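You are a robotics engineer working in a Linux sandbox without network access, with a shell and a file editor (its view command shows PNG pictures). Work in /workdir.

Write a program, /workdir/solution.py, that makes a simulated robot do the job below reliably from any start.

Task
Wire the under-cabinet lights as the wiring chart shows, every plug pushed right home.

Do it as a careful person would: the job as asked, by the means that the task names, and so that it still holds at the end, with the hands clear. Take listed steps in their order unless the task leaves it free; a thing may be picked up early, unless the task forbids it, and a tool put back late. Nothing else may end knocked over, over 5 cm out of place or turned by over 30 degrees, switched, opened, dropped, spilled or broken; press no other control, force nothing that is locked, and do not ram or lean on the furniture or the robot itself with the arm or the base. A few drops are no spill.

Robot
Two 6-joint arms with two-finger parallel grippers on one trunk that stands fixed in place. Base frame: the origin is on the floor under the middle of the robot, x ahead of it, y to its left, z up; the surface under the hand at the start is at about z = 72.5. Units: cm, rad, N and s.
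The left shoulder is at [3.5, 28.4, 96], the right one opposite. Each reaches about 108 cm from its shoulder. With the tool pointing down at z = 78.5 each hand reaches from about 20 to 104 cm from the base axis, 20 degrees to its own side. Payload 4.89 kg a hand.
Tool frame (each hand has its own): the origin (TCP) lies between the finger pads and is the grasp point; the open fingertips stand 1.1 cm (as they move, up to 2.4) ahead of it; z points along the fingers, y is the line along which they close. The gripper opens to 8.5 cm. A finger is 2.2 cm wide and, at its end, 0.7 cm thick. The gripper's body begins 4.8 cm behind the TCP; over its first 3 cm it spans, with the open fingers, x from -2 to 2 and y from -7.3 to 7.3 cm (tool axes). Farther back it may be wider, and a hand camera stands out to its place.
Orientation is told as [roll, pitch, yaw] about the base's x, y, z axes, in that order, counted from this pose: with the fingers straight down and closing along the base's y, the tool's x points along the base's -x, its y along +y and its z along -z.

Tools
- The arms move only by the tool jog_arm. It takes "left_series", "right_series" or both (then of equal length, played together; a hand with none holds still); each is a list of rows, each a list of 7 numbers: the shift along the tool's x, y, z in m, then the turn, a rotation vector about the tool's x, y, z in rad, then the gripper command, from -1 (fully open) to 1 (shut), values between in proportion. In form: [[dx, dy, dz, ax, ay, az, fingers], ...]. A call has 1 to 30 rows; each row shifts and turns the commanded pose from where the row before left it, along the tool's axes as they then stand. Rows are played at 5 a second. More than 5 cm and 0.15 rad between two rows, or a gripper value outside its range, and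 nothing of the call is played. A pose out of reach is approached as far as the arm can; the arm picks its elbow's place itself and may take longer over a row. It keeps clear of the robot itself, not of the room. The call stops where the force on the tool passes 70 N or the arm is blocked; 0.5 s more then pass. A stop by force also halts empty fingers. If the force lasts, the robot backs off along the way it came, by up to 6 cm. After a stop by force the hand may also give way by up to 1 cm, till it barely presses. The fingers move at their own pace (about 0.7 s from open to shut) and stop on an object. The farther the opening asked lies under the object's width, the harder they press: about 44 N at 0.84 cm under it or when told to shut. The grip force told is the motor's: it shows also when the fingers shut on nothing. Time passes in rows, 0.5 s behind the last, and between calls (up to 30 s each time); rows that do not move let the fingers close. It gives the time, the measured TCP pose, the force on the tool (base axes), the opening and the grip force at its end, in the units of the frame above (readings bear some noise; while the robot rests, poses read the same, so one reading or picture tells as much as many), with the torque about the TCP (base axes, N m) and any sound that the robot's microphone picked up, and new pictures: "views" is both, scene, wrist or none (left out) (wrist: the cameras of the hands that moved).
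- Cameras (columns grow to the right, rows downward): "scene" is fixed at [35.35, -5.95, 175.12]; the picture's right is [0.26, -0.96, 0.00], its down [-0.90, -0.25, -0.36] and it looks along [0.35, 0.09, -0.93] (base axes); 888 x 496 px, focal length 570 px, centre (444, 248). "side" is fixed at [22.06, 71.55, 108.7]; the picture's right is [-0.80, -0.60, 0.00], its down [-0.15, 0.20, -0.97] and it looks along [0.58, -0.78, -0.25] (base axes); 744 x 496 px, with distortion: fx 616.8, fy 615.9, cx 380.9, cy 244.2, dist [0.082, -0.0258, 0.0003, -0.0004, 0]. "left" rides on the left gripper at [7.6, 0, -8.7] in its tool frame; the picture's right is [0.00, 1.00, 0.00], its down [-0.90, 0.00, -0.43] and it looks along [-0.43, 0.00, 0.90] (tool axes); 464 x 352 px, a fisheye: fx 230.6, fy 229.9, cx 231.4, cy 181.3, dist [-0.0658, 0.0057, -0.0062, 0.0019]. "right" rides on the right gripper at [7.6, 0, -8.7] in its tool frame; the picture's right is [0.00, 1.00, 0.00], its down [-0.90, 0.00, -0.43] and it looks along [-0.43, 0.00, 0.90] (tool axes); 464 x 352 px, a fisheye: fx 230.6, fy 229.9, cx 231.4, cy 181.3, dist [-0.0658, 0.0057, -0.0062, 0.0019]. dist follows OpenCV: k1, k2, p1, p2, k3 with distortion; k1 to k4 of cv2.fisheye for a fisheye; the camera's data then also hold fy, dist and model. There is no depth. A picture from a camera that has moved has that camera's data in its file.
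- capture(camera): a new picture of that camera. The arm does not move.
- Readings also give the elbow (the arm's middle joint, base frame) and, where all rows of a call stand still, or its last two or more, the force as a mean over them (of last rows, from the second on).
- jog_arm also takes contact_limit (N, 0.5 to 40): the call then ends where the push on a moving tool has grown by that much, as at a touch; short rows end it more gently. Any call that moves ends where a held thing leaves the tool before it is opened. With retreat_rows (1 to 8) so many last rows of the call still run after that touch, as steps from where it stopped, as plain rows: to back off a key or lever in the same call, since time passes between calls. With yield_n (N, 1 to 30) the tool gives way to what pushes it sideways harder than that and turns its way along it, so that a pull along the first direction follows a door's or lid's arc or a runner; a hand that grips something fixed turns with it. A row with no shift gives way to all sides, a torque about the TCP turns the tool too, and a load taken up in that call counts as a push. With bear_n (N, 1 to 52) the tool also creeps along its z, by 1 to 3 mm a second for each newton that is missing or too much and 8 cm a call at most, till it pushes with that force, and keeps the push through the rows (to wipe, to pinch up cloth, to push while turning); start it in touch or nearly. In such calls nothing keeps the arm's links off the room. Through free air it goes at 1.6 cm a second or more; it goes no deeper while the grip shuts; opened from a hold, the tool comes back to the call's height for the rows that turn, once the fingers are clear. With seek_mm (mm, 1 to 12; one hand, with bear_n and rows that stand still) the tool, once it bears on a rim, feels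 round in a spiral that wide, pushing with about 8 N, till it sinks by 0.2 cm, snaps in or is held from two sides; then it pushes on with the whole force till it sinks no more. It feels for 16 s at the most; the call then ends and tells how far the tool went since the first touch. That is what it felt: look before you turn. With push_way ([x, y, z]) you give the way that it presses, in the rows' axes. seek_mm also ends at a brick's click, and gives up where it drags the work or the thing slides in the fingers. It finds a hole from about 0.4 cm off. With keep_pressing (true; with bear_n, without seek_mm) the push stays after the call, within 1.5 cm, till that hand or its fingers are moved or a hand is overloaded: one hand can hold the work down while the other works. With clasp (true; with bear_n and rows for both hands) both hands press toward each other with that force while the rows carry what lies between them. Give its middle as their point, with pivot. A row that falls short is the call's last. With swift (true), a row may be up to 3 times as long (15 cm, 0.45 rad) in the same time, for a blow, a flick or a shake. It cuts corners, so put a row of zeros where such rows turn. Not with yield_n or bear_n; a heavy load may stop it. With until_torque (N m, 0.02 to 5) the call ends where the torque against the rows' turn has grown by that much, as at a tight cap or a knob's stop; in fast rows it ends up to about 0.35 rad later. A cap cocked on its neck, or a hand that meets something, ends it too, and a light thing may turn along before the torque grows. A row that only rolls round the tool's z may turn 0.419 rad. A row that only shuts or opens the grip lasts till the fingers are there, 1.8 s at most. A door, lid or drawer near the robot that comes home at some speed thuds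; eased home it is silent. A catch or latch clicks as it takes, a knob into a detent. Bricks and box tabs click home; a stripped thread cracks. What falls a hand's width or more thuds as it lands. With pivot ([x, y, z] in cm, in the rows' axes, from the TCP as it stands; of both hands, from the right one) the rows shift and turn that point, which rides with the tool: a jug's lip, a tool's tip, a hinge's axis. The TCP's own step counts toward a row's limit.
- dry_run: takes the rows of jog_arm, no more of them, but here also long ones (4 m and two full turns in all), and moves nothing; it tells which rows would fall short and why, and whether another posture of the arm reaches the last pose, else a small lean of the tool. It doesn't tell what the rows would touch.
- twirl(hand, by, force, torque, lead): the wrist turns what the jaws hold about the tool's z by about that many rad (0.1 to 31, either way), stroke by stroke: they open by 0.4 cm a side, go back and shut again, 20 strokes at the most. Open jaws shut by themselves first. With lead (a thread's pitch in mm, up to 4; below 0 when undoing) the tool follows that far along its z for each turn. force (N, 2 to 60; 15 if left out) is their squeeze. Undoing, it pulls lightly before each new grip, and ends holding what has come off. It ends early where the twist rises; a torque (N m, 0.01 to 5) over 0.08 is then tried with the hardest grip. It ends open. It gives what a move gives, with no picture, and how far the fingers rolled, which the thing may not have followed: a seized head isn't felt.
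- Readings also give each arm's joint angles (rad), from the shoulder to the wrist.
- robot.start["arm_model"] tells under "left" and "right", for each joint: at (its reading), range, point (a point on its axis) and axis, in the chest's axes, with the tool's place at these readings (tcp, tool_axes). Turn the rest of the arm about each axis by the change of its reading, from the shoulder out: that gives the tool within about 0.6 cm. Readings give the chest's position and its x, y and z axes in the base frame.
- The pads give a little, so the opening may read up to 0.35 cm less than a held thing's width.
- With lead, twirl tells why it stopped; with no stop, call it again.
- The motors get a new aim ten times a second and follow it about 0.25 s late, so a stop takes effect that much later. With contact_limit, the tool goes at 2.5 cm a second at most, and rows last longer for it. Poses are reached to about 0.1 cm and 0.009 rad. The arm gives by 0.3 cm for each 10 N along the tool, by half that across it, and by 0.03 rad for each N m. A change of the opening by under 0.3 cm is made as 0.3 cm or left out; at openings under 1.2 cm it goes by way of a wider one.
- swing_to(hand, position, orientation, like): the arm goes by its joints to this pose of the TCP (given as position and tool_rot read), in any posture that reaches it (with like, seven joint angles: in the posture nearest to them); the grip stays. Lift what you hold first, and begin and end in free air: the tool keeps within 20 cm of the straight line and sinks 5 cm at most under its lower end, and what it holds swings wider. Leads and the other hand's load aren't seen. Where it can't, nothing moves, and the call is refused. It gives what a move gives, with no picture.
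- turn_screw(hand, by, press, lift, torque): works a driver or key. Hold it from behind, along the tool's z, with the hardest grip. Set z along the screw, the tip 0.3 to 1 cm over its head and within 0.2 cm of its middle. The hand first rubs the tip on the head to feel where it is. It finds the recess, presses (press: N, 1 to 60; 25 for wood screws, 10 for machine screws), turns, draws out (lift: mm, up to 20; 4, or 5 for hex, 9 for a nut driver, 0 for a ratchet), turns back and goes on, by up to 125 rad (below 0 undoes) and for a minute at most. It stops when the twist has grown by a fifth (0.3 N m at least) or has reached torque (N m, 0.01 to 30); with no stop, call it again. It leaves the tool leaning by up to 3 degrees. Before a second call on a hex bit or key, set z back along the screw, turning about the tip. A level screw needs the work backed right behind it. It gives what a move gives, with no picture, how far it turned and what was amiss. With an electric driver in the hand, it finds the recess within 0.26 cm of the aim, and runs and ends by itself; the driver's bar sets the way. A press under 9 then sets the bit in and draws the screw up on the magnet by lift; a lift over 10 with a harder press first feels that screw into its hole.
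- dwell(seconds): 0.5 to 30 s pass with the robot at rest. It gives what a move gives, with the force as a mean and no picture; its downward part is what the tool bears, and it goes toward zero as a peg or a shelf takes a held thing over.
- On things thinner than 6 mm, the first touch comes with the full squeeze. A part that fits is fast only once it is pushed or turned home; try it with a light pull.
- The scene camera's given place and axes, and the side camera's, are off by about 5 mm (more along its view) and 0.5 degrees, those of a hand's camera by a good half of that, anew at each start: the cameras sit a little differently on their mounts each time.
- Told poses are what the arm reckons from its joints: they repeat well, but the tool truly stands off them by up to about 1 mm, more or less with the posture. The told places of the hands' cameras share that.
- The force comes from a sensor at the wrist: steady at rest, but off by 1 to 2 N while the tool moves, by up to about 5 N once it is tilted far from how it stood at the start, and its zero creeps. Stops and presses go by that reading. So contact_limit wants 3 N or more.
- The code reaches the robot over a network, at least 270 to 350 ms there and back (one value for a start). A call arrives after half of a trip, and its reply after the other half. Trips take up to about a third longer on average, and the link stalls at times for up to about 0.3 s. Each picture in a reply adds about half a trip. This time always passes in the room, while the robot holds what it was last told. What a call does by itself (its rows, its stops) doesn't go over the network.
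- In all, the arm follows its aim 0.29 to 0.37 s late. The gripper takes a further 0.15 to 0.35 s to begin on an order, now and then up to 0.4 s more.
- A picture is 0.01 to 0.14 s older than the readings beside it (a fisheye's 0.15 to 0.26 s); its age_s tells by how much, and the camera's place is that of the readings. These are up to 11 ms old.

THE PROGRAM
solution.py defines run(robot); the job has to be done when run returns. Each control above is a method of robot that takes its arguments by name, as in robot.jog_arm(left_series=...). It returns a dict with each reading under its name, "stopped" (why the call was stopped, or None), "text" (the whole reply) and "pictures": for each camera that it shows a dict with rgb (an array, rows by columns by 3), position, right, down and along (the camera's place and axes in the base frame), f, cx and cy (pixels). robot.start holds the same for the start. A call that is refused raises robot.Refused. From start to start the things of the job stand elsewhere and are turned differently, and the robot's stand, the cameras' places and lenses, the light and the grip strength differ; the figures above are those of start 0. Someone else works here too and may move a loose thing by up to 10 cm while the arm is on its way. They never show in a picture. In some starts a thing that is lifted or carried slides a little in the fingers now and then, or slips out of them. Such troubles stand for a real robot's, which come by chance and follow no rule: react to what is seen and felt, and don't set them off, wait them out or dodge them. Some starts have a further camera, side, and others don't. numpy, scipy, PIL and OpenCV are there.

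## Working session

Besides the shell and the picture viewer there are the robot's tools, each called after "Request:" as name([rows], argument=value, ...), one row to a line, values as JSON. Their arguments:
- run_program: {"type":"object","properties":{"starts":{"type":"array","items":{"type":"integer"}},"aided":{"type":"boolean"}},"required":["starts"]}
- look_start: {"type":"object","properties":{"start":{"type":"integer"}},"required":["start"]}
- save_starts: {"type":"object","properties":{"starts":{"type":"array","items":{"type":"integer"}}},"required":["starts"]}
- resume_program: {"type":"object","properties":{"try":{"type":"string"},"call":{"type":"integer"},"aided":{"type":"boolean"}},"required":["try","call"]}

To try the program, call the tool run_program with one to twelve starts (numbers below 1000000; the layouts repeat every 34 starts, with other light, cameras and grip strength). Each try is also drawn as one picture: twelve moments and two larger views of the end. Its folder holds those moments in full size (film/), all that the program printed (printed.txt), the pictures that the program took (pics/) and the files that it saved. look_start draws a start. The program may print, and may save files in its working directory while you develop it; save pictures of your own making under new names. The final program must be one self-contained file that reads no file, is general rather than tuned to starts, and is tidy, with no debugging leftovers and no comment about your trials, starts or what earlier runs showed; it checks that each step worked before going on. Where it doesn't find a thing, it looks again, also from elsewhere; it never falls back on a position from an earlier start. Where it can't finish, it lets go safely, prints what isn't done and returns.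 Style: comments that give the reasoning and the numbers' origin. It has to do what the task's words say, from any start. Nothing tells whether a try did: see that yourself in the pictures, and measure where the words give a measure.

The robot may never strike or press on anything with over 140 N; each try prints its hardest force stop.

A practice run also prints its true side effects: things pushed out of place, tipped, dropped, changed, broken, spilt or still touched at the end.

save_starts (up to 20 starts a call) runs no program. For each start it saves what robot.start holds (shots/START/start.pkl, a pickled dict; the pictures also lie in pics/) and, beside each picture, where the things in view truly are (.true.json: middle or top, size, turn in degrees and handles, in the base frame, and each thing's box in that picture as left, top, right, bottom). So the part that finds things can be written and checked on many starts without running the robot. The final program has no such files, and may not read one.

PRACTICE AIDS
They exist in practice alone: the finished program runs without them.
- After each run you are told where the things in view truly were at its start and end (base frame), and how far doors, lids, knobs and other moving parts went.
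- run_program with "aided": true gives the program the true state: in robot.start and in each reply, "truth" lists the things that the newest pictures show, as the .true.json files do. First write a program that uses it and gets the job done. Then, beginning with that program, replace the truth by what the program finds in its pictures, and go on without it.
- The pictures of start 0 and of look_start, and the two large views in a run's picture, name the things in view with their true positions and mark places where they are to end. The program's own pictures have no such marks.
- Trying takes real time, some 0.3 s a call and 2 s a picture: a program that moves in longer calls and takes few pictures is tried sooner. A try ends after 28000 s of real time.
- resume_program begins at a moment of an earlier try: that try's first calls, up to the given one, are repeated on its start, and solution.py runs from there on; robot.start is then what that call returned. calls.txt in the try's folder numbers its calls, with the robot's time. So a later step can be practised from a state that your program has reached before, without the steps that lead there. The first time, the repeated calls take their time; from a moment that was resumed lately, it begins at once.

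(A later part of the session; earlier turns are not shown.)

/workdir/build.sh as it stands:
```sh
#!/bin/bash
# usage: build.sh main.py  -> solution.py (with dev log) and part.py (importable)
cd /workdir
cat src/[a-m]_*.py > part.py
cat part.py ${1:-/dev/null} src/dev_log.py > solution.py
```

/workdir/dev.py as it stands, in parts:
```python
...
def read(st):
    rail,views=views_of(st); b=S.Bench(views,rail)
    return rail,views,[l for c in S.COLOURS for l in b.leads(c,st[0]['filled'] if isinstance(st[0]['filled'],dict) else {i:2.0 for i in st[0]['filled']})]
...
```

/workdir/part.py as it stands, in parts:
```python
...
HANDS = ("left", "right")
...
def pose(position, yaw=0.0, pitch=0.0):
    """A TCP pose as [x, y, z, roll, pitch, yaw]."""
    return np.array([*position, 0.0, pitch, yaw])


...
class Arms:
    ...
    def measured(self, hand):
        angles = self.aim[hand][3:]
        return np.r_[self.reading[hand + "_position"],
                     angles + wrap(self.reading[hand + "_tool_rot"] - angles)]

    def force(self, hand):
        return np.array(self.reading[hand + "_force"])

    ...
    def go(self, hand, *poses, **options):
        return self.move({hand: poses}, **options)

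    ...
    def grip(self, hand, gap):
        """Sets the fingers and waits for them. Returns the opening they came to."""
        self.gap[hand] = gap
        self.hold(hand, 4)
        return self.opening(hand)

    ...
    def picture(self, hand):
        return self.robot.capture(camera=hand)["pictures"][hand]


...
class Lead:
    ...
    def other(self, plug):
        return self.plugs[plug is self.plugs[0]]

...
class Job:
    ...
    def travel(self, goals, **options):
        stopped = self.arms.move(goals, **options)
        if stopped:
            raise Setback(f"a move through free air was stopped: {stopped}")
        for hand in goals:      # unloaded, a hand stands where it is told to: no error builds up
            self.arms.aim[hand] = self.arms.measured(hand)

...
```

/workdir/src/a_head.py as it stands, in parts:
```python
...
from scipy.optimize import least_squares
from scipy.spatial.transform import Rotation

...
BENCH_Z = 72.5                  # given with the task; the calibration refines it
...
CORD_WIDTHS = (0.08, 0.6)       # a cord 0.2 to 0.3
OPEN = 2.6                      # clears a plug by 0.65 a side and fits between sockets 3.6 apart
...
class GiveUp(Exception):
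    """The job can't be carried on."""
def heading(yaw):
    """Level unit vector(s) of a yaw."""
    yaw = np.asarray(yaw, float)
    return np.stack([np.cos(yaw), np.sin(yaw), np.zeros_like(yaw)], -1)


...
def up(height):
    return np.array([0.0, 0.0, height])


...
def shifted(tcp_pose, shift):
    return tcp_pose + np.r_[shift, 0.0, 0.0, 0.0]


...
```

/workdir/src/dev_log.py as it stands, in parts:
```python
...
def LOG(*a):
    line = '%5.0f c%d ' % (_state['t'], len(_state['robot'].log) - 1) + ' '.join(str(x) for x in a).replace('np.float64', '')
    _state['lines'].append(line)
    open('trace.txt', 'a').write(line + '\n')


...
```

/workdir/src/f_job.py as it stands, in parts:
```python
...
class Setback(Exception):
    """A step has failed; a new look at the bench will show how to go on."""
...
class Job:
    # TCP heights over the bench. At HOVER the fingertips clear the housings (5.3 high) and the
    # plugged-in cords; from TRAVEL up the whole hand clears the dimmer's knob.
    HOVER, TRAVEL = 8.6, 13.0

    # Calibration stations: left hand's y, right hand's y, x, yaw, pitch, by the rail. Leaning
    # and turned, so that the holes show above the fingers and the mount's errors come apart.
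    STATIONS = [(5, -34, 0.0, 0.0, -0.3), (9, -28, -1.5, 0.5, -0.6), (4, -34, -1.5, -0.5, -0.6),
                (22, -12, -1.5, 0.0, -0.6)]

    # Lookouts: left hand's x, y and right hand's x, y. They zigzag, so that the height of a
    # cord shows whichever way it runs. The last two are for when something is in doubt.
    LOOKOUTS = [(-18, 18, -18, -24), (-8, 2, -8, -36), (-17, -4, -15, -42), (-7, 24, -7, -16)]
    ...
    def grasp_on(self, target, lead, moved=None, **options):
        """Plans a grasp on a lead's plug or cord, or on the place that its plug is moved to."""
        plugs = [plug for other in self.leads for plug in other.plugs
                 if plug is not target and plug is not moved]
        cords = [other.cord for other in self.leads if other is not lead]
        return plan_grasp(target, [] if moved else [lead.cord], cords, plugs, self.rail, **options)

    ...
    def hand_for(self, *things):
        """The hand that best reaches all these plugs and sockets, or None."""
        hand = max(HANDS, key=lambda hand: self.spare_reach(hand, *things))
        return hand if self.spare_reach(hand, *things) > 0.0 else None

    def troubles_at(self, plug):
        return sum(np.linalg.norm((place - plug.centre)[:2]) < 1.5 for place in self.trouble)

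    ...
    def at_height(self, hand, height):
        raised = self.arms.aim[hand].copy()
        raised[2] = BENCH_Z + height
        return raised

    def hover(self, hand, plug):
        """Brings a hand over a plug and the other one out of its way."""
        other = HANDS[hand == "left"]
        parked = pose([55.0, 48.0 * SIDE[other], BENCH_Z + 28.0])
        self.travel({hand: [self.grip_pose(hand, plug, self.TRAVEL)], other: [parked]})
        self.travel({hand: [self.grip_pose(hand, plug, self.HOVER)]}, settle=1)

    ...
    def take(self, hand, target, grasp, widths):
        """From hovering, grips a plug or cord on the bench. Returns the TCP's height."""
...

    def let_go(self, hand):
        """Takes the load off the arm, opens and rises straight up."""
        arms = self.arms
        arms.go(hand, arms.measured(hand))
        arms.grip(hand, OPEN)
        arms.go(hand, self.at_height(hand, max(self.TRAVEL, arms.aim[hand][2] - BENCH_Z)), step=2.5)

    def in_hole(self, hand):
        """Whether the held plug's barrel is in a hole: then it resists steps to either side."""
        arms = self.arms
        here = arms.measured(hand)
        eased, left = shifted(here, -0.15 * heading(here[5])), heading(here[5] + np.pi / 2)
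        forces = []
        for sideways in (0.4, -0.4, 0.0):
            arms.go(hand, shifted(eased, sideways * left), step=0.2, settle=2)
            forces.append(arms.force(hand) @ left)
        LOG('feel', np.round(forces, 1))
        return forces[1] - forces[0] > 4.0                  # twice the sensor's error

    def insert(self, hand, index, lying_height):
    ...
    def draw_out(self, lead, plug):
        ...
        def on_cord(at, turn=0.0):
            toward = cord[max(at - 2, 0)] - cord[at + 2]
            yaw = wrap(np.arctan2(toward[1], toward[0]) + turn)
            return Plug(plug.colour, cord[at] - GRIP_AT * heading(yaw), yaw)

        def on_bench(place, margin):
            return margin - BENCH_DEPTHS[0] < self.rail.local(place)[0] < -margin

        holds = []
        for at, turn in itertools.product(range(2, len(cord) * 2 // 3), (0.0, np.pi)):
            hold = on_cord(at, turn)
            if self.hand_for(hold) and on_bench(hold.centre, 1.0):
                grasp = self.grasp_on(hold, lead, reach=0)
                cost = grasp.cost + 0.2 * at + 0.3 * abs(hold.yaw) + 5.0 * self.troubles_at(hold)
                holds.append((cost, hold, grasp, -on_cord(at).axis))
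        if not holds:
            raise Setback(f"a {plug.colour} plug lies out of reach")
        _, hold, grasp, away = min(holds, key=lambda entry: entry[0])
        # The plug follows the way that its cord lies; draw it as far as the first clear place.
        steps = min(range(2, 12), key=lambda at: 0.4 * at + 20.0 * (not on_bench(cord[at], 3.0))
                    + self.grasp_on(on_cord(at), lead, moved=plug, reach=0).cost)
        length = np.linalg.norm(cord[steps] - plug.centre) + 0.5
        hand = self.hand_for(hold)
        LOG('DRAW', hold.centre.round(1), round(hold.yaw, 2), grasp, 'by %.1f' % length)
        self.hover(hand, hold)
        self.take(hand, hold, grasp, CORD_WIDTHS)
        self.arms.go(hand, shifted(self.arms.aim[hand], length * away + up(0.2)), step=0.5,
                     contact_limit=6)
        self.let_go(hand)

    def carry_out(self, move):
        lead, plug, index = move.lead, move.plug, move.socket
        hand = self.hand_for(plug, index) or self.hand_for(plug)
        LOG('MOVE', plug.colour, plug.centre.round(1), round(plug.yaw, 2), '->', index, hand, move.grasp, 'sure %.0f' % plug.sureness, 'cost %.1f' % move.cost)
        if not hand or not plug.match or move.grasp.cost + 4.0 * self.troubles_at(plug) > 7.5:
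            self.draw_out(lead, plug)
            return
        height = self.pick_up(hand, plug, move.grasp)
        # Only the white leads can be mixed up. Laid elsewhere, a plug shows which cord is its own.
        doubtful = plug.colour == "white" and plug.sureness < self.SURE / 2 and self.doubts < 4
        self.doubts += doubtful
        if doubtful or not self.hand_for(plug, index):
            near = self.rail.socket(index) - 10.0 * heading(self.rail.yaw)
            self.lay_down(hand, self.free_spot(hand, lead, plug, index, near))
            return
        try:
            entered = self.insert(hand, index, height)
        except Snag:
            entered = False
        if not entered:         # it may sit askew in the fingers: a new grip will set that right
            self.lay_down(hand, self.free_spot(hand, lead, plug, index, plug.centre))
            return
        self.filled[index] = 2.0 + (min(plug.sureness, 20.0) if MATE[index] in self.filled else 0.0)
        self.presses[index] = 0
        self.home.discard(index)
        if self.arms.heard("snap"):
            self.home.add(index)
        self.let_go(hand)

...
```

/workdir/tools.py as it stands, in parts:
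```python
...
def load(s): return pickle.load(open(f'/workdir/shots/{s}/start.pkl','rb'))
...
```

```bash
cd /workdir && cat src/d_leads.py; cat odd.sh sheet.py; ls runs | tail -30
```

```text
# ------------------------------------------------------------------------------------------------
# Plugs and cords
# ------------------------------------------------------------------------------------------------

@dataclass(eq=False)
class Plug:
    colour: str
    centre: np.ndarray
    yaw: float
    rise: float = 0.0           # of the tip above the level
    match: float = 0.0          # 1 for a perfect likeness, about 0.3 for a mere cord, 0 if unseen
    socket: int = None
    sureness: float = 0.0       # how much worse the views fit if its other end is elsewhere

    @property
    def axis(self):
        return np.cos(self.rise) * heading(self.yaw) + up(np.sin(self.rise))

    @property
    def flaw(self):
        """How far its match falls short of a plug's in full view.

        A plugged-in black one hardly shows against the dark rail.
        """
        usual = 0.65 if self.colour == "black" and self.socket is not None else 0.85
        return max(usual - self.match, 0.0)

    def point(self, along, across=0.0):
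        along, across = (np.asarray(c, float)[..., None] for c in (along, across))
        return self.centre + along * self.axis + across * heading(self.yaw + np.pi / 2)

    def coincides(self, other):
        return np.linalg.norm((self.centre - other.centre) * [1.0, 1.0, 0.3]) < 1.0


@dataclass(eq=False)
class Lead:
    plugs: tuple
    cord: np.ndarray            # points from the first plug's tail to the second's
    cost: float                 # about the number of steps along it where no cord was seen

    @property
    def colour(self):
        return self.plugs[0].colour

    def other(self, plug):
        return self.plugs[plug is self.plugs[0]]

    def left_and_right(self):
        """The plugs in the order in which they can be plugged in without a loop in the cord."""
        first, second = self.plugs
        steps = np.diff(self.cord, axis=0)
        yaws = np.r_[first.yaw + np.pi, np.arctan2(steps[:, 1], steps[:, 0]), second.yaw]
        turn = wrap(first.yaw) + wrap(np.diff(yaws)).sum() - wrap(second.yaw)
        return (first, second) if turn > 0 else (second, first)


def plug_template(along, across, blur):
    """A plug's outline with a stub of cord, and where that counts: not on the shiny barrel."""
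    radius = np.interp(along, [TAIL, SHOULDER], [CORD_RADIUS, PLUG_RADIUS])
    inside = np.minimum(radius - abs(across), FRONT - along)
    barrel = (along > FRONT + 0.1) & (along < TIP + 0.2) & (abs(across) < 0.45)
    window = (along > -3.6) & (along < 3.4) & (abs(across) < radius + 0.6) & ~barrel
    return np.clip(0.5 + inside / (2 * blur), 0.0, 1.0), window


def fit_plug(views, guess, stiffness=(0.3, 0.3, 2.0, 0.5, 8.0)):
    """Fits a plug's pose to the views, near ones counting most, and rates the likeness.

    stiffness holds it to the guess along its axis, across it, in height, in yaw and in rise.
    """
    along, across = np.meshgrid(np.arange(-3.6, 3.4, 0.15), np.arange(-1.275, 1.3, 0.15))
    shape, window = plug_template(along, across, 0.17)
    if guess.socket is not None:
        window &= along < 0.3                               # farther on the rail is behind it
    channel = COLOURS.index(guess.colour)

    def posed(v):
        return Plug(guess.colour, guess.point(v[0], v[1]) + up(v[2]), guess.yaw + v[3],
                    guess.rise + v[4], socket=guess.socket)

    def samples(plug, view):
        # A round body's outline lies across both its axis and the line of sight.
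        side = np.cross(plug.axis, plug.centre - view.position)
        grid = plug.point(along) + across[..., None] * side / np.linalg.norm(side)
        shares, seen = view.warp(grid, view.shares)
        shares = shares[window][:, :3]
        # A lead of another colour may lie on top and hide it.
        hidden = np.delete(shares, channel, axis=1).max(1) * shape[window]
        return np.minimum(shares[:, channel] + 0.7 * hidden, 1.0), seen[window]

    weights = {view: samples(guess, view)[1] / np.linalg.norm(guess.centre - view.position) ** 6
               for view in views}
    total = sum(weights.values())
    if (total > 0).mean() < 0.7:
        return Plug(guess.colour, guess.centre, guess.yaw, guess.rise, 0.0, guess.socket)
    weights = {view: np.sqrt(weight / (total + 1e-30)) for view, weight in weights.items()
               if weight.sum() > 0.04 * total.sum()}

    def misfit(v):
        return np.concatenate([weight * (samples(posed(v), view)[0] - shape[window])
                               for view, weight in weights.items()])

    def residuals(v):
        return np.r_[misfit(v), v * stiffness]

    def slopes(v):
        steps = np.diag([0.06, 0.06, 0.06, 0.03, 0.03])     # about half a pixel
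        return np.array([(residuals(v + s) - residuals(v - s)) / (2 * s.sum()) for s in steps]).T

    v = least_squares(residuals, np.zeros(5), slopes, max_nfev=8, ftol=3e-3).x
    plug = posed(v)
    plug.match = 1.0 - np.sum(misfit(v) ** 2) / np.sum(shape[window] ** 2)
    return plug


class Bench:
    """The colour shares of several views, laid onto level planes in front of the rail.

    A cord shows sharply only on the plane at its own height, where the views agree.
    """

    CELL, LEVEL = 0.2, 0.6      # spacing within a plane (half a cord's width) and between planes
    HEIGHTS = (-0.5, 8.0)       # from a cord that sags over the edge to a loop that stands up
    STEP = 0.7                  # along a cord
    MISSING = 55.0              # the cost of a lead that isn't found: as if no step of it showed

    def __init__(self, views, rail):
        self.views, self.rail = views, rail
        x, y = np.meshgrid(np.arange(-46, 2, self.CELL), np.arange(-60, 44, self.CELL),
                           indexing="ij")
        self.corner = np.array([x[0, 0], y[0, 0], self.HEIGHTS[0]])
        planes = []
        for height in np.arange(*self.HEIGHTS, self.LEVEL):
            grid = rail.point(x, y, height)
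            total, weights = np.zeros((*x.shape, 4), np.float32), np.full(x.shape, 1e-20)
            for view in views:
                shares, seen = view.warp(grid, view.shares)
                weight = seen / np.sum((grid - view.position) ** 2, axis=2) ** 3
                total += weight[..., None] * shares
                weights += weight
            planes.append((total / weights[..., None]).astype(np.float32))
        self.shares = {colour: np.ascontiguousarray(np.stack(planes, 2)[..., channel])
                       for channel, colour in enumerate((*COLOURS, "dark"))}

    def share(self, colour, points):
        cells = (self.rail.local(points) - self.corner) / [self.CELL, self.CELL, self.LEVEL]
        return ndimage.map_coordinates(self.shares["dark" if colour == "black" else colour],
                                       cells.T, order=1, mode="nearest")

    def loose_plugs(self, colour, count):
        """Plugs fitted to the count places on the bench that look most like one, best first."""
        level = round((PLUG_RADIUS - self.HEIGHTS[0]) / self.LEVEL)
        plan = self.shares[colour][:, :, level].copy()
        x, y = np.indices(plan.shape) * self.CELL + self.corner[:2, None, None]
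        plan[x > -0.5] = 0.0                                # the rail
        u, v = (np.indices((41, 41)) - 20) * self.CELL
        best, best_yaw = np.zeros(plan.shape), np.zeros(plan.shape)
        for yaw in np.arange(36) * np.pi / 18:
            cos, sin = np.cos(yaw), np.sin(yaw)
            shape, window = plug_template(cos * u + sin * v, cos * v - sin * u, 0.2)
            match = (2 * cv2.filter2D(plan, -1, shape * window)
                     - cv2.filter2D(plan ** 2, -1, window * 1.0)) / np.sum(window * shape ** 2)
            best_yaw[match > best] = yaw
            best = np.maximum(best, match)
        best[x < -BENCH_DEPTHS[1]] = 0.0
        plugs = []
        for _ in range(count):
            at = best.argmax()
            if best.flat[at] < 0.3:
                break
            dx, dy, yaw = x - x.flat[at], y - y.flat[at], best_yaw.flat[at]
            best[(abs(dx * np.cos(yaw) + dy * np.sin(yaw)) < 2.8)
                 & (abs(dy * np.cos(yaw) - dx * np.sin(yaw)) < 0.9)] = 0.0
            centre = self.rail.point(x.flat[at], y.flat[at], PLUG_RADIUS)
            # A cord that passes its tip can make a plug look the other way round.
            for turn in (0.0, np.pi):
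                guess = Plug(colour, centre, wrap(self.rail.yaw + yaw + turn))
                plugs.append(fit_plug(self.views, guess))
                if not 0.5 < plugs[-1].match < 0.9:
                    break
        return sorted(plugs, key=lambda plug: -plug.match)

    def plug_at(self, index):
        """The likeliest plug sticking in a socket."""
        centre = self.rail.socket(index) - FRONT * heading(self.rail.yaw)
        guess = Plug(SOCKET_COLOUR[index], centre, self.rail.yaw, socket=index)
        return fit_plug(self.views, guess, stiffness=(3.0, 10.0, 20.0, 20.0, 40.0))

    def candidates(self, colour, count, sockets):
        """What may be the count plugs of a colour, with a few to spare."""
        plugs = [self.plug_at(index) for index in sockets if SOCKET_COLOUR[index] == colour]
        plugs = [plug for plug in plugs if plug.flaw < 0.15]
        for plug in self.loose_plugs(colour, count + 4 - len(plugs)):
            known = any(plug.coincides(other) and (other.socket is not None
                                                   or plug.axis @ other.axis > 0.0)
                        for other in plugs)
            # What reaches into the rail is a plugged-in one, seen against the bench.
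            if plug.match > 0.5 and self.rail.local(plug.point(TIP))[0] < 0.6 and not known:
                plugs.append(plug)
        return plugs[:count + 3]

    def trace(self, plug):
        """The likeliest paths of a plug's cord: for each step points, yaws, costs and parents.

        A beam search. A step costs 1 where no thin line of the colour runs its way, and more
        for bending, since the cords are springy.
        """
        width = 500
        turns, climbs = (m.ravel() for m in np.meshgrid(np.arange(-5, 6) * 0.1, [-0.25, 0, 0.25]))
        bend_cost = (turns / 0.45) ** 2 + 0.06 * (climbs != 0)
        points, yaws, costs = plug.point(TAIL)[None], np.array([plug.yaw + np.pi]), np.zeros(1)
        beams = [(points, yaws, costs, [0])]
        while len(beams) * self.STEP < CORD_LENGTH[plug.colour] + 5.0:
            parents = np.repeat(np.arange(len(points)), len(turns))
            yaws = (yaws[:, None] + turns).ravel()
            climb = np.tile(climbs, len(points))
            points = points[parents] + heading(yaws) * np.sqrt(self.STEP ** 2 - climb ** 2)[:, None]
            points[:, 2] = BENCH_Z + np.clip(points[:, 2] + climb - BENCH_Z, *self.HEIGHTS)
            side = 0.55 * heading(yaws + np.pi / 2)
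            line = self.share(plug.colour, points) - 0.5 * (
                self.share(plug.colour, points + side) + self.share(plug.colour, points - side))
            costs = (costs[:, None] + bend_cost).ravel() + 1.0 - np.tanh(line / 0.3)
            # Of paths that have come to the same place and heading only the best goes on.
            order = np.argsort(costs)[:8 * width]
            keys = np.c_[points[order] / [0.25, 0.25, 0.5], yaws[order] / 0.15].round()
            firsts = np.unique(keys @ [1, 1e3, 1e6, 1e9], return_index=True)[1]
            keep = order[np.sort(firsts)[:width]]
            points, yaws, costs = points[keep], yaws[keep], costs[keep]
            beams.append((points, yaws, costs, parents[keep]))
        return beams

    @staticmethod
    def path(beams, step, at):
        cord = []
        for points, _, _, parents in beams[step::-1]:
            cord.append(points[at])
            at = parents[at]
        return np.array(cord[::-1])

    def join(self, plug, beams, end):
        """The cheapest lead from a traced plug to another.

        All cords of a colour are of one length, so a wrong turn at a crossing shows in that too.
        """
        length, options = CORD_LENGTH[plug.colour], []
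        for step in range(round((length - 5.0) / self.STEP), len(beams)):
            points, yaws, costs, _ = beams[step]
            miss = (end.point(TAIL) - points) * [1.0, 1.0, 0.4]
            ahead = miss @ end.axis
            totals = (costs + (np.sum(miss ** 2, axis=1) - 0.8 * ahead ** 2) / 0.4 ** 2
                      + (wrap(yaws - end.yaw) / 0.3) ** 2
                      + ((step * self.STEP + ahead - length) / 0.9) ** 2)
            options.append((totals.min(), step, totals.argmin()))
        cost, step, at = min(options)
        # Two clear plugs make a lead even where their cord can't be followed.
        cost = min(cost, 30.0 + 15.0 * cost / (cost + 100.0)) + 40.0 * (plug.flaw + end.flaw)
        return Lead((plug, end), self.path(beams, step, at), cost)

    def stray(self, plug, beams):
        """The lead of a plug whose twin isn't seen: that must lie where the cord's length ends."""
        step = round(CORD_LENGTH[plug.colour] / self.STEP)
        points, yaws, _, _ = beams[step]
        end = Plug(plug.colour, points[0] - TAIL * heading(yaws[0]), wrap(yaws[0]))
        return Lead((plug, end), self.path(beams, step, 0), self.MISSING)

    def leads(self, colour, sockets):
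        """The leads of a colour that explain the views best.

        sockets holds those that may have a plug in them, each with how far that plug is trusted
        to be on one cord with the plug in its mate.
        """
        count = sum(name == colour for name, _, _ in CHART)
        plugs = self.candidates(colour, 2 * count, sockets)
        beams = {plug: self.trace(plug) for plug in plugs}
        twins = list(itertools.combinations(plugs, 2))
        clashes = [{a, b} for a, b in twins if a.coincides(b)]
        options = [min(self.join(a, beams[a], b), self.join(b, beams[b], a),
                       key=lambda lead: lead.cost) for a, b in twins]
        readings = []
        for size in range(count + 1):
            for leads in itertools.combinations(options, size):
                ends = {plug: lead.other(plug).socket for lead in leads for plug in lead.plugs}
                if len(ends) == 2 * size and not any(clash <= ends.keys() for clash in clashes):
                    trust = sum(sockets[plug.socket] for plug, end in ends.items()
                                if MATE.get(plug.socket, -1) == end)
                    cost = sum(lead.cost for lead in leads) + self.MISSING * (count - size) - trust
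                    readings.append((cost, list(leads), ends))
        least, leads, ends = min(readings, key=lambda reading: reading[0])
        for plug in ends:
            plug.sureness = min(cost for cost, _, other in readings
                                if other.get(plug, -1) != ends[plug]) - least
        for plug in plugs:
            if len(leads) < count and plug.flaw < 0.15 and not any(
                    plug.coincides(end) for lead in leads for end in lead.plugs):
                leads.append(self.stray(plug, beams[plug]))
        return leads
#!/bin/bash
# prints only the unusual lines of traces
for r in "$@"; do echo "== $r"; python - "$r" <<'P'
import sys,re
for l in open(f'runs/{sys.argv[1]}/trace.txt'):
    l=l.rstrip()
    if re.search('FAULT|LAY|SETBACK|STOP|HEARD|DRAW| press|feel|UNPLUG',l): print(l[:170])
    elif 'survey' in l:
        m=re.search(r'survey \d+ (\d+) margin ([\d.]+)',l)
        if int(m[1])>4 or float(m[2])<5 or len(re.findall(r'\[',l))<5: print(l[:190])
    elif 'poke' in l and ('(0.0, 0.0)' not in l or float(re.search(r'short (\S+)',l)[1])>0.55): print(l[:170])
    elif 'push' in l and 'False' in l: print(l[:170])
    elif 'MOVE' in l and ('entry=0' not in l or float(l.split()[-1])>8): print(l[:170])
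    elif ' grip ' in l and not re.search(r'grip 1\.2[2-6]',l): print(l[:170])
    elif 'close' in l and float(re.search(r'match (\S+)',l)[1])<0.8: print(l[:170])
P
done
import sys,glob
from tools import *
run=sys.argv[1]; idx=[int(a) for a in sys.argv[2:]]
fs=sorted(glob.glob(f'runs/{run}/plan*.png'))
if idx: fs=[fs[i] for i in idx]
save('a.png',grid([np.array(Image.open(f)) for f in fs],2 if len(fs)<=8 else 3))
003_start2
004_start2
005_start2
006_start2
007_start2
008_start10
008_start13
008_start4
009_start13
009_start15
009_start29
010_start2
011_start4
012_start4
013_start4
014_start13
014_start15
014_start28
015_start37
015_start44
015_start59
015_start63
015_start67
015_start68
016_start69
016_start73
```

```bash
cd /workdir && ./odd.sh 016_start73 016_start69; python sheet.py 016_start73 21 22 23 24
```

```text
== 016_start73
   81 c45 survey 1 4 margin 2.6 b6[.91 .89] r7[.97 .95] w9[.93@4-0.1 .82] w5[.86 .96] w6[.92 .95]
   96 c52 survey 2 8 margin 1.2 b6[.91 .88] r8[.94 .95] w8[.92@4-0.1 .86] w6[.84 .96] w7[.93 .95]
  129 c63 FAULT drop
  139 c66 SETBACK the plug slipped out
  155 c78 survey 3 4 margin 2.6 b6[.93 .91] r7[.96 .96] w10[.91@4-0.1 .81] w6[.95 .96] w6[.96 .82]
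  169 c85 survey 4 8 margin 2.3 b7[.93 .91] r7[.95 .95] w8[.93@4-0.1 .86] w6[.96 .96] w6[.82 .95]
  226 c109 survey 5 4 margin 2.9 b6[.92 .90] r7[.97 .91@3+0.0] w9[.91@4-0.1 .81] w6[.84 .97] w6[.96 .95]
  240 c116 survey 6 8 margin 1.7 b6[.91 .91] r7[.95 .93@3+0.0] w8[.94@4-0.0 .85] w6[.96 .96] w6[.83 .96]
  269 c126 FAULT high
  280 c130 poke (0.0, 0.0) short 0.81 off [-0.02 -0.08  0.    0.   -0.  ] [-0.3  0.4  0. ] False err(0.76 -0.03 -1.00 a-0 tilt 90)
  287 c134 poke (0.0, 0.3) short 0.81 off [ 0.03  0.25 -0.    0.   -0.  ] [0.2 0.3 0.7] False err(0.76 -0.03 -1.30 a-0 tilt 90)
  294 c138 poke (0.0, -0.3) short 0.79 off [-0.03 -0.36  0.    0.   -0.01] [-0.7  1.   0.1] False err(0.76 -0.03 -0.70 a-0 tilt 90)
  301 c142 poke (0.22, 0.0) short 0.79 off [ 0.17 -0.06  0.    0.    0.  ] [-0.6  1.2  0.2] False err(0.76 -0.23 -1.00 a-0 tilt 90)
  309 c146 poke (-0.22, 0.0) short 0.82 off [-0.19 -0.03  0.    0.    0.  ] [-1.   0.8  0.2] False err(0.76 0.17 -1.10 a-0 tilt 90)
  316 c150 poke (0.0, -0.55) short 0.80 off [ 0.01 -0.57  0.    0.    0.01] [-0.7  0.8  1. ] False err(0.76 -0.03 -0.50 a-0 tilt 90)
  319 c152 LAY [80.9  9.3 73.2]
  341 c164 survey 7 4 margin 2.4 b6[.90 .91] r6[.97 .92@3-0.0] w9[.91@4-0.1 .82] w6[.95 .96] w6[.96 .83]
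  355 c171 survey 8 8 margin 2.6 b6[.91 .91] r7[.92@3+0.0 .95] w8[.92@4-0.0 .86] w6[.96 .83] w6[.95 .96]
  407 c194 survey 9 4 margin 2.7 b6[.89 .92] r8[.93@3-0.1 .94@2-0.0] w9[.92@4+0.0 .83] w5[.85 .97] w6[.93 .96]
  422 c201 survey 10 8 margin 2.9 b6[.90 .91] r9[.94@3-0.0 .94@2-0.0] w8[.94@4+0.0 .87] w6[.96 .95] w6[.83 .96]
  437 c205 FAULT along 1.2
  470 c217 push short -0.62 [-11.4   2.4   2.8] False err(0.46 -0.03 0.00 a-0 tilt 89)
  476 c220 feel [-9.8  7.9  0.6]
  488 c229 survey 11 4 margin 2.7 b6[.88@1-0.5 .91] r10[.93@2-0.0 .92@3-0.0] w9[.92@4-0.0 .81] w6[.95 .97] w6[.96 .81]
  503 c236 survey 12 8 margin 2.6 b6[.91 .86@1-0.3] r11[.92@2+0.0 .93@3+0.0] w8[.93@4-0.0 .85] w6[.96 .96] w7[.81 .96]
  526 c242 press 0.84 [ 0.71 -0.07 -0.04  0.    0.03  0.  ] [-1.   2.   2.5] True
  538 c251 survey 13 4 margin 2.1 b5[.90 .81@1-0.2] r9[.91@2+0.0 .93@3-0.1] w9[.91@4-0.1 .83] w6[.96 .82] w6[.94 .96]
  554 c258 survey 14 8 margin 2.8 b5[.91 .78@1-0.1] r10[.94@3-0.0 .92@2-0.0] w8[.93@4-0.1 .86] w6[.96 .96] w6[.82 .95]
  579 c267 grip 1.20 [69.64 13.44 75.    0.   -0.01  1.5 ] [ 1.2  1.  -0.6] 42.6 err(-0.08 0.01 0.05 a-0 tilt 90)
  610 c282 survey 15 4 margin 3.0 b6[.67@0-0.2 .76@1-0.2] r8[.93@3-0.1 .94@2-0.1] w9[.93@4-0.1 .81] w6[.96 .82] w6[.94 .96]
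  624 c289 survey 16 8 margin 2.4 b6[.79@1-0.1 .69@0-0.1] r9[.94@3+0.0 .94@2-0.0] w8[.94@4-0.1 .85] w6[.82 .96] w6[.94 .95]
  638 c293 FAULT along 0.65
  672 c305 push short -0.52 [-18.   -2.7   4.5] False err(0.30 0.08 0.15 a0 tilt 90)
  679 c308 feel [-6.7  8.6  2. ]
  691 c317 survey 17 4 margin 2.6 b6[.67@0-0.2 .80@1-0.2] r8[.93@3-0.1 .92@2-0.0] w8[.92@4-0.1 .84] w4[.82 .95@9-0.1] w6[.96 .96]
  706 c324 survey 18 8 margin 2.0 b6[.77@1-0.1 .69@0-0.1] r9[.94@2-0.0 .93@3-0.0] w8[.94@4-0.1 .87] w5[.83 .96@9-0.1] w6[.96 .95]
  727 c330 press 0.76 [ 0.38 -0.06 -0.09 -0.    0.03  0.  ] [-1.5 -0.4  3.2] True
  739 c339 survey 19 4 margin 3.0 b6[.67@0-0.2 .83@1-0.2] r8[.94@2+0.0 .93@3+0.0] w9[.92@4-0.1 .81] w5[.81 .95@9+0.1] w6[.95 .97]
  753 c346 survey 20 8 margin 2.5 b7[.70@0-0.1 .79@1-0.0] r9[.95@2+0.0 .93@3+0.1] w8[.94@4-0.1 .85] w5[.81 .96@9+0.1] w6[.96 .95]
  753 c347 MOVE white [ 69.4 -24.5  73. ] 1.11 -> 6 right Grasp(entry=1, aside=0.0, exit=1, cost=(1.084317040495608)) sure 41 cost 2.9
  793 c359 FAULT drop
  800 c362 SETBACK the plug slipped out
  817 c375 FAULT wrong socket 8
  879 c399 MOVE white [ 85.4 -14.6  73.3] 0.9 -> 6 right Grasp(entry=0, aside=0.0, exit=0, cost=(20.0)) sure 33 cost 20.7
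  879 c399 DRAW [ 80.4 -22.1  73.3] 0.94 Grasp(entry=0, aside=0.0, exit=-1.0, cost=(0.0)) by 9.1
  904 c406 grip 0.13 [ 80.19 -22.34  74.98  -0.    -0.     0.94] [-0.1 -0.1  1.2] 42.6 err(-3.48 1.52 0.16 a70 tilt 90)
  916 c411 STOP stopped in row 4 (right hand): the force on the tool passed its limit at 86 N (the readings are from after the stop); the commanded pose is now the measur
  916 c411 SETBACK a move through free air was stopped: stopped in row 4 (right hand): the force on the tool passed its limit at 86 N (the readings are from after the sto
  926 c418 STOP stopped in row 3 (right hand): the force on the tool passed its limit at 96 N (the readings are from after the stop); the commanded pose is now the measur
  926 c418 SETBACK a move through free air was stopped: stopped in row 3 (right hand): the force on the tool passed its limit at 96 N (the readings are from after the sto
  928 c419 HEARD pop
  956 c434 FAULT along -0.7
 1023 c463 FAULT low
 1035 c467 poke (0.0, 0.0) short 0.68 off [0.07 0.08 0.   0.01 0.  ] [-0.8  1.3  0.6] False err(0.89 -0.02 0.45 a0 tilt 87)
 1038 c468 push short -0.05 [-30.8  -0.7   2.2] False err(0.89 -0.02 0.75 a-1 tilt 94)
 1045 c471 feel [0.2 0.4 0.7]
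 1047 c472 LAY [ 74.9 -34.7  73.2]
 1096 c493 grip 1.20 [ 73.87 -34.75  74.95   0.     0.    -0.07] [-0.1  0.4  0.7] 42.7 err(0.20 0.01 -0.05 a-0 tilt 88)
 1125 c508 MOVE white [ 83.3 -22.1  73.2] 0.27 -> 5 right Grasp(entry=0, aside=-0.35, exit=0, cost=(9.108214581840889)) sure 12 cost 11.4
 1125 c508 DRAW [ 71.  -25.5  72.6] 0.71 Grasp(entry=0, aside=0.0, exit=-2.0, cost=(0.0)) by 7.4
 1151 c515 grip 0.28 [ 70.78 -25.69  74.94   0.    -0.01   0.71] [-0.3  0.2  1. ] 42.3 err(-9.47 2.93 -0.63 a-5 tilt 87)
 1180 c532 survey 28 8 margin 1.1 b6[.79@1-0.1 .69@0-0.1] r9[.94@2+0.0 .94@3+0.0] w9[.85@4+0.0 .89@7+0.3] w7[.94@9+0.1 .78] w54[.57 .94@8+0.1]
 1180 c533 MOVE white [ 77.7 -22.   73.3] 0.66 -> 6 right Grasp(entry=2, aside=0.0, exit=2, cost=(2.6)) sure 7 cost 4.7
 1208 c541 grip 1.20 [ 77.59 -22.16  74.98   0.    -0.     0.64] [0.2 1.3 0.8] 42.7 err(0.72 0.07 -0.05 a-2 tilt 84)
 1217 c544 FAULT drop
 1224 c547 SETBACK the plug slipped out
 1295 c584 MOVE white [ 76.6 -24.6  73.2] 0.52 -> 5 right Grasp(entry=0, aside=0.0, exit=-7.0, cost=(11.5)) sure 31 cost 16.8
 1295 c584 DRAW [ 71.3 -27.6  73.1] 0.52 Grasp(entry=0, aside=0.0, exit=-1.0, cost=(0.0)) by 6.9
 1319 c591 grip 0.24 [ 70.97 -27.76  74.98  -0.     0.     0.52] [0.1 1.  0.9] 43.0 err(-5.93 -0.07 -0.03 a-1 tilt 90)
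== 016_start69
   79 c46 FAULT wrong socket 7
  112 c56 FAULT drop
  121 c59 SETBACK the plug slipped out
  219 c105 FAULT high
  230 c109 poke (0.0, 0.0) short 0.91 off [-0.01 -0.02  0.01  0.01 -0.  ] [-1.6 -0.1  0.1] False err(0.88 -0.11 -1.16 a-0 tilt 90)
  237 c113 poke (0.0, 0.3) short 0.91 off [-0.02  0.25  0.   -0.   -0.  ] [-1.4 -0.2 -0.4] False err(0.88 -0.01 -1.36 a-0 tilt 90)
  244 c117 poke (0.0, -0.3) short 0.88 off [ 0.01 -0.35  0.    0.01 -0.  ] [-0.7  0.4  0.2] False err(0.88 -0.11 -0.86 a-0 tilt 89)
  251 c121 poke (0.22, 0.0) short 0.89 off [ 0.25  0.   -0.    0.01 -0.  ] [-1.1  0.3  0. ] False err(0.88 -0.31 -1.16 a-0 tilt 90)
  259 c125 poke (-0.22, 0.0) short 0.88 off [-0.24 -0.01 -0.    0.    0.  ] [-0.9  0.5 -0.8] False err(0.88 0.19 -1.16 a-0 tilt 90)
  266 c129 poke (0.0, -0.55) short 0.90 off [-0.01 -0.56  0.01  0.01  0.  ] [-1.3  0.  -0.4] False err(0.88 -0.01 -0.66 a-0 tilt 90)
  269 c131 LAY [76.  28.3 73.1]
  354 c170 FAULT along 1.2
  383 c181 push short -0.54 [-16.1   2.7   2.7] False err(0.69 -0.11 -0.06 a-0 tilt 89)
  389 c184 feel [-8.5  6.6 -1.3]
  418 c198 SETBACK there is no plug in DRIVER OUT
  450 c215 SETBACK there is no plug in DRIVER OUT
  466 c228 UNPLUG 0
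  487 c233 LAY [76.  28.3 73.1]
  532 c253 grip 1.19 [76.39 29.2  74.98 -0.    0.    0.53] [ 0.3 -0.3 -0.3] 26.5 err(-0.05 -0.03 0.05 a-1 tilt 90)
  570 c271 FAULT along 0.65
  649 c302 FAULT drop
  656 c305 SETBACK the plug slipped out
  734 c344 FAULT along -0.7
  765 c355 poke (0.0, 0.0) short 0.60 off [-0.04 -0.06  0.    0.    0.  ] [ 0.  -1.7 -1.7] True err(-0.07 0.04 0.04 a-0 tilt 91)
  803 c374 FAULT low
  818 c379 poke (0.0, 0.0) short 0.95 off [-0.07 -0.04  0.    0.01  0.  ] [ 0.  -0.2 -0.4] False err(0.84 -0.01 0.34 a-0 tilt 89)
  826 c383 poke (0.0, 0.3) short -0.00 off [0.03 0.32 0.   0.01 0.  ] [-0.7 -0.4 -0.1] True err(-0.06 -0.11 0.04 a-0 tilt 92)
  837 c393 MOVE red [76.1 20.8 73.1] 0.47 -> 2 left Grasp(entry=-5, aside=0.0, exit=-5, cost=(3.0)) sure 34 cost 7.1
  882 c407 poke (0.0, 0.0) short 0.57 off [ 0.03 -0.02  0.    0.    0.  ] [-0.8  0.1 -0.2] False err(0.37 -0.11 -0.06 a-0 tilt 90)
  897 c418 MOVE white [77.2 10.6 73.4] 0.61 -> 4 left Grasp(entry=-5, aside=-0.35, exit=-5.5, cost=(23.35)) sure 36 cost 24.2
  897 c418 DRAW [72.8  7.5 73.1] 0.61 Grasp(entry=0, aside=0.0, exit=0, cost=(0.0)) by 5.5
  920 c425 grip 0.32 [72.52  7.32 74.96 -0.   -0.    0.61] [ 0.5 -0.5  0.1] 26.9 err(-5.44 -0.05 0.02 a-1 tilt 90)
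  967 c446 FAULT drop
  975 c449 SETBACK the plug slipped out
  990 c462 MOVE white [80.6  6.6 73.4] 0.48 -> 4 left Grasp(entry=0, aside=0.0, exit=0, cost=(35.43085715342697)) sure 30 cost 36.1
  990 c462 DRAW [76.4  4.5 73. ] 0.43 Grasp(entry=0, aside=0.35, exit=0, cost=(0.35)) by 5.5
 1013 c469 grip 0.29 [76.09  4.36 74.93  0.   -0.    0.43] [ 0.4 -0.2  0.5] 26.6 err(-4.73 -0.14 -0.12 a-2 tilt 90)
```

View /workdir/tmp/a.png

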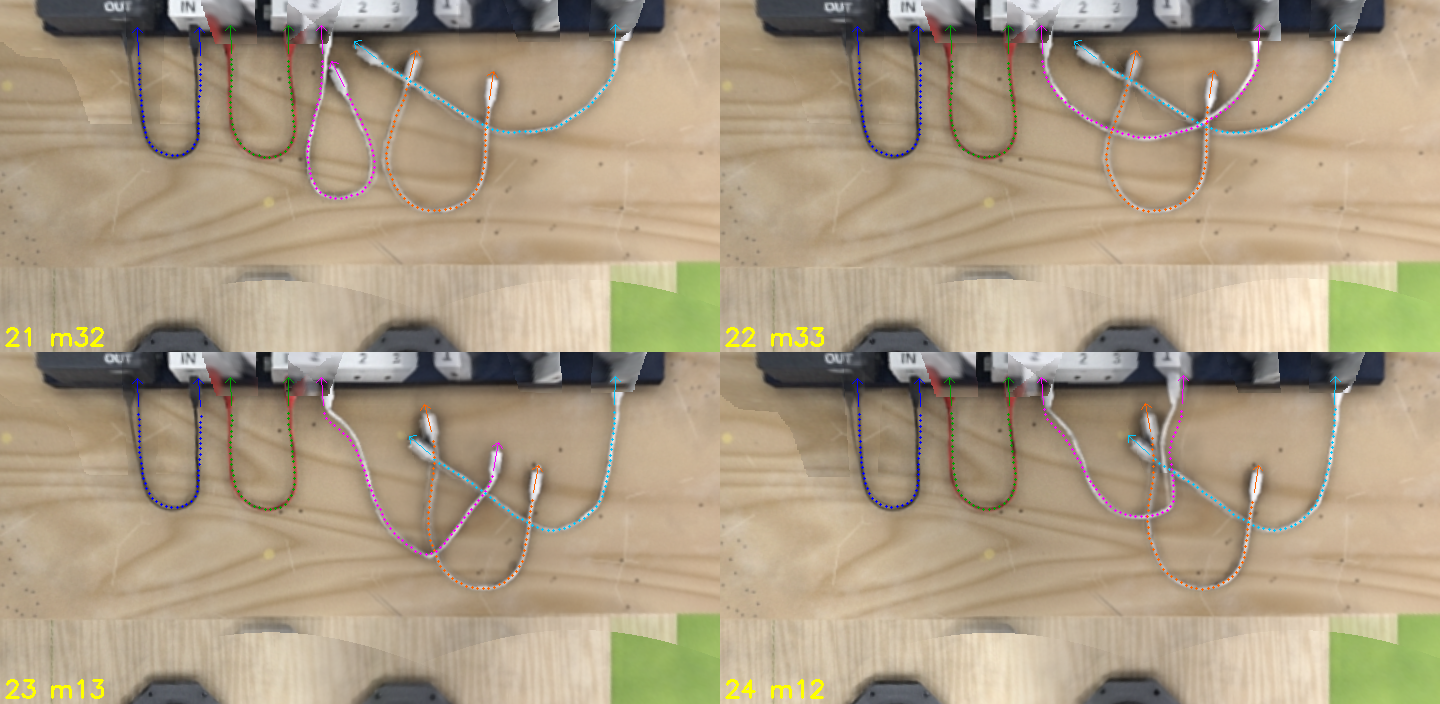

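```bash
cd /workdir && python - <<'E'
s=open('src/f_job.py').read()
old=s[s.index("    def let_go(self, hand):"):s.index("    def in_hole(self, hand):")]
new='''    def let_go(self, hand):
        """Takes the load off the arm, opens and rises, feeling whether a cord comes along."""
        arms = self.arms
        arms.go(hand, arms.measured(hand))
        arms.grip(hand, OPEN)
        top = max(self.CLEAR, arms.aim[hand][2] - BENCH_Z)
        for _ in range(5):
            start, unloaded = arms.aim[hand], arms.force(hand)
            if not arms.go(hand, self.at_height(hand, top), step=0.5, contact_limit=5):
                return
            # A cord can ride on the ledge above a pad. It springs off when the hand goes down
            # again and on toward where it pulls from.
            pull = (arms.force(hand) - unloaded)[:2]
            toward = heading(np.arctan2(pull[1], pull[0]))
            LOG('HOOKED', arms.measured(hand).round(1), arms.force(hand), unloaded)
            arms.go(hand, start, shifted(start, 2.0 * toward), step=0.5, contact_limit=5)
        raise GiveUp("a cord is caught on a finger")

'''
s=s.replace(old,new)
s=s.replace('''    # plugged-in cords; from TRAVEL up the whole hand clears the dimmer's knob.
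    HOVER, TRAVEL = 8.6, 13.0
''','''    # plugged-in cords; from TRAVEL up the whole hand clears the dimmer's knob; CLEAR is higher
    # than a cord that is plugged in at both ends can be lifted.
    HOVER, TRAVEL, CLEAR = 8.6, 13.0, 20.0
''')
old=s[s.index("        holds = []\n"):s.index("    def carry_out(self, move):")]
new='''        # The plug follows the way that its cord lies; draw it as far as the first clear place.
        steps = min(range(2, 12), key=lambda at: 0.4 * at + 20.0 * (not on_bench(cord[at], 3.0))
                    + self.grasp_on(on_cord(at), lead, moved=plug, reach=0).cost)
        length = np.linalg.norm(cord[steps] - plug.centre) + 0.5
        # The fingers can push lying cords aside, but hanging ones are held by their sockets.
        hanging = np.array([point[:2] for other in self.leads if other is not lead
                            for point in other.cord if point[2] > BENCH_Z + 1.5]).reshape(-1, 2)
        holds = []
        for at, turn in itertools.product(range(2, len(cord) * 2 // 3), (0.0, np.pi)):
            hold, away = on_cord(at, turn), -on_cord(at).axis
            if self.hand_for(hold) and on_bench(hold.centre, 1.0):
                grasp = self.grasp_on(hold, lead, reach=0)
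                way = np.linspace(hold.centre, hold.centre + length * away, 12)
                room = cdist(way[:, :2], hanging).min(initial=np.inf)
                cost = (grasp.cost + 0.2 * at + 0.3 * abs(hold.yaw) + 5.0 * self.troubles_at(hold)
                        + 4.0 * max(2.5 - room, 0.0) + 3.0 * (not on_bench(way[-1], 1.0)))
                holds.append((cost, hold, grasp, away))
        if not holds:
            raise Setback(f"a {plug.colour} plug lies out of reach")
        _, hold, grasp, away = min(holds, key=lambda entry: entry[0])
        arms, hand = self.arms, self.hand_for(hold)
        LOG('DRAW', hold.centre.round(1), round(hold.yaw, 2), grasp, 'by %.1f' % length)
        self.hover(hand, hold)
        self.take(hand, hold, grasp, CORD_WIDTHS)
        if arms.go(hand, shifted(arms.aim[hand], length * away + up(0.2)), step=0.5,
                   contact_limit=5):
            LOG('DRAW stopped')
            self.trouble.append(hold.centre)
            arms.go(hand, shifted(arms.aim[hand], -2.0 * away), step=0.5, contact_limit=5)
        self.let_go(hand)

'''
s=s.replace(old,new)
open('src/f_job.py','w').write(s)
h=open('src/a_head.py').read()
h=h.replace("from scipy.spatial.transform import Rotation","from scipy.spatial.distance import cdist\nfrom scipy.spatial.transform import Rotation")
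open('src/a_head.py','w').write(h)
E
sed -n 395,412p runs/016_start73/calls.txt | cut -c1-260; ls runs/016_start73 | head -50; cat src/x_feel.py
```

```text
395 926.1 s jog_arm
396 928.1 s jog_arm
397 929.9 s jog_arm
398 931.0 s jog_arm
399 932.8 s jog_arm
400 934.5 s jog_arm
401 935.7 s jog_arm
402 938.2 s jog_arm
403 938.5 s capture
404 939.1 s capture
405 941.7 s jog_arm
406 942.0 s capture
407 942.5 s capture
408 954.9 s jog_arm
409 956.3 s jog_arm
410 956.6 s capture
411 958.0 s jog_arm
412 961.2 s jog_arm
calls.txt
film
film.png
log.pkl
pics
plan00.png
plan01.png
plan02.png
plan03.png
plan04.png
plan05.png
plan06.png
plan07.png
plan08.png
plan09.png
plan10.png
plan11.png
plan12.png
plan13.png
plan14.png
plan15.png
plan16.png
plan17.png
plan18.png
plan19.png
plan20.png
plan21.png
plan22.png
plan23.png
plan24.png
plan25.png
plan26.png
plan27.png
plan28.png
plan29.png
plan30.png
plan31.png
plan32.png
printed.txt
solution.py
trace.txt


def run(robot):
    robot.start.setdefault("arm_model", {h: {"point": [[0, 0, 0]]} for h in HANDS})
    robot.start.setdefault("chest position", [0, 0, 96])
    for h in HANDS:
        robot.start.setdefault(h + "_position", [0, 0, 0]); robot.start.setdefault(h + "_tool_rot", np.zeros(3))
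    arms = Arms(robot); hand = 'right'; arms.gap[hand] = 0.0
    before = arms.aim[hand].copy(); X, Y = heading(0), heading(np.pi / 2)
    def rep(tag):
        arms.picture(hand)
        t = min(_plugs(_state['truth']), key=lambda t: np.linalg.norm(np.array(t['centre']) - arms.measured(hand)[:3]))
        print(tag, (arms.measured(hand) - before)[:3].round(2), arms.force(hand), arms.reading[hand + '_torque'], (np.array(t['centre']) - arms.measured(hand)[:3]).round(2), t['yaw'], t['tilt'], arms.sounds[-1:])
    def feel():
        here = shifted(arms.measured(hand), -0.15 * X)
        arms.go(hand, here, settle=2); out = [arms.force(hand)]
        for s in (0.3, -0.3, 0):
            arms.go(hand, shifted(here, s * Y), step=0.2, settle=2); out.append(arms.force(hand))
        print('  feel', out)
    rep('start')
    # a miss, 0.5 high
    s = shifted(before, up(0.5)); arms.go(hand, s, settle=1)
    arms.go(hand, shifted(s, 2.4 * X), step=0.15, contact_limit=18); rep('miss')
    feel(); arms.go(hand, s, step=0.4); arms.go(hand, before, settle=1); rep('back')
    for depth in (0.65, 0.85):
        arms.go(hand, shifted(before, depth * X), step=0.15, settle=2); rep('in %.2f' % depth)
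        feel()
    arms.go(hand, before, step=0.3, settle=1); rep('back')
    for dz in (0.3, 0.2, -0.25):
        s = shifted(before, up(dz)); arms.go(hand, s, settle=1)
        arms.go(hand, shifted(s, 1.0 * X), step=0.15, contact_limit=18, settle=1); rep('dz %.2f' % dz)
        arms.go(hand, s, step=0.4)
    s = shifted(before, up(0.6)); arms.go(hand, s, settle=1)
    arms.go(hand, shifted(s, 2.4 * X), step=0.2, settle=1); rep('miss pushed')
    feel()
```

```bash
cd /workdir && python - <<'E'
import pickle, numpy as np
np.set_printoptions(suppress=True, precision=2, linewidth=200)
L=pickle.load(open('runs/016_start73/log.pkl','rb'))
n=0
for name,kw,r in L:
    if name in('start','state'): continue
    n+=1
    if 895<r.get('t',0)<918:
        print(n,name,r['t'],np.array(r.get('right_position',0)),np.array(r.get('right_force',0)),r.get('right_finger_gap'),str(r.get('stopped'))[:60],{k:v for k,v in kw.items() if 'series' not in k})
E
awk '$2>895 && $2<918' runs/016_start73/calls.txt
```

```text
380 jog_arm 898.0 [ 80.25 -22.37  75.44] [ 0.3 -0.4  1.2] 2.56 None {'contact_limit': 4}
381 jog_arm 900.5 [ 80.26 -22.4   74.88] [-0.6 -0.3  1.5] 2.6 stopped in row 8 (right hand): the force on the tool changed {'contact_limit': 3}
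382 jog_arm 901.7 [ 80.18 -22.34  74.97] [-0.5 -0.3  0.9] 2.56 None {}
383 jog_arm 903.8 [ 80.19 -22.34  74.98] [-0.1 -0.1  1.2] 0.13 None {}
384 jog_arm 908.9 [ 75.06 -29.49  75.15] [2.2 3.3 1.3] 0.13 stopped in row 19 (right hand): the force on the tool change {'contact_limit': 6}
385 jog_arm 910.1 [ 75.06 -29.49  75.14] [1.7 3.2 1.2] 0.13 None {}
386 jog_arm 912.2 [ 75.2  -29.6   75.17] [6.2 1.2 1.8] 2.67 None {}
387 jog_arm 914.2 [ 75.76 -29.5   84.45] [ 31.5   4.7 -24.4] 2.48 None {}
388 jog_arm 915.7 [ 75.93 -29.72  84.98] [ 29.1   1.3 -23.4] 2.44 stopped in row 4 (right hand): the force on the tool passed  {}
389 jog_arm 917.7 [ 75.9  -29.64  85.01] [ 29.6   0.4 -23.4] 2.44 None {}
380 898.0 s jog_arm
381 900.5 s jog_arm
382 901.7 s jog_arm
383 903.8 s jog_arm
384 908.9 s jog_arm
385 910.1 s jog_arm
386 912.2 s jog_arm
387 914.2 s jog_arm
388 915.7 s jog_arm
389 917.7 s jog_arm
```

```bash
cd /workdir && cat > src/x_hook.py <<'E'


def run(robot):
    robot.start.setdefault("arm_model", {h: {"point": [[0, 0, 0]]} for h in HANDS})
    robot.start.setdefault("chest position", [0, 0, 96])
    for h in HANDS:
        robot.start.setdefault(h + "_position", [0, 0, 0]); robot.start.setdefault(h + "_tool_rot", np.zeros(3))
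    job = Job(robot); arms = job.arms; hand = 'right'
    arms.picture(hand)
    job.let_go(hand)
    print(arms.measured(hand).round(1), arms.force(hand), arms.sounds)
    arms.picture(hand)
    job.travel({hand: [pose([70, -24, 95.5], 0, 0.1)]}, settle=1)
    print(arms.measured(hand).round(1), arms.force(hand), arms.sounds)
    arms.picture(hand)
E
./build.sh src/x_hook.py
```

```text
(no output)
```

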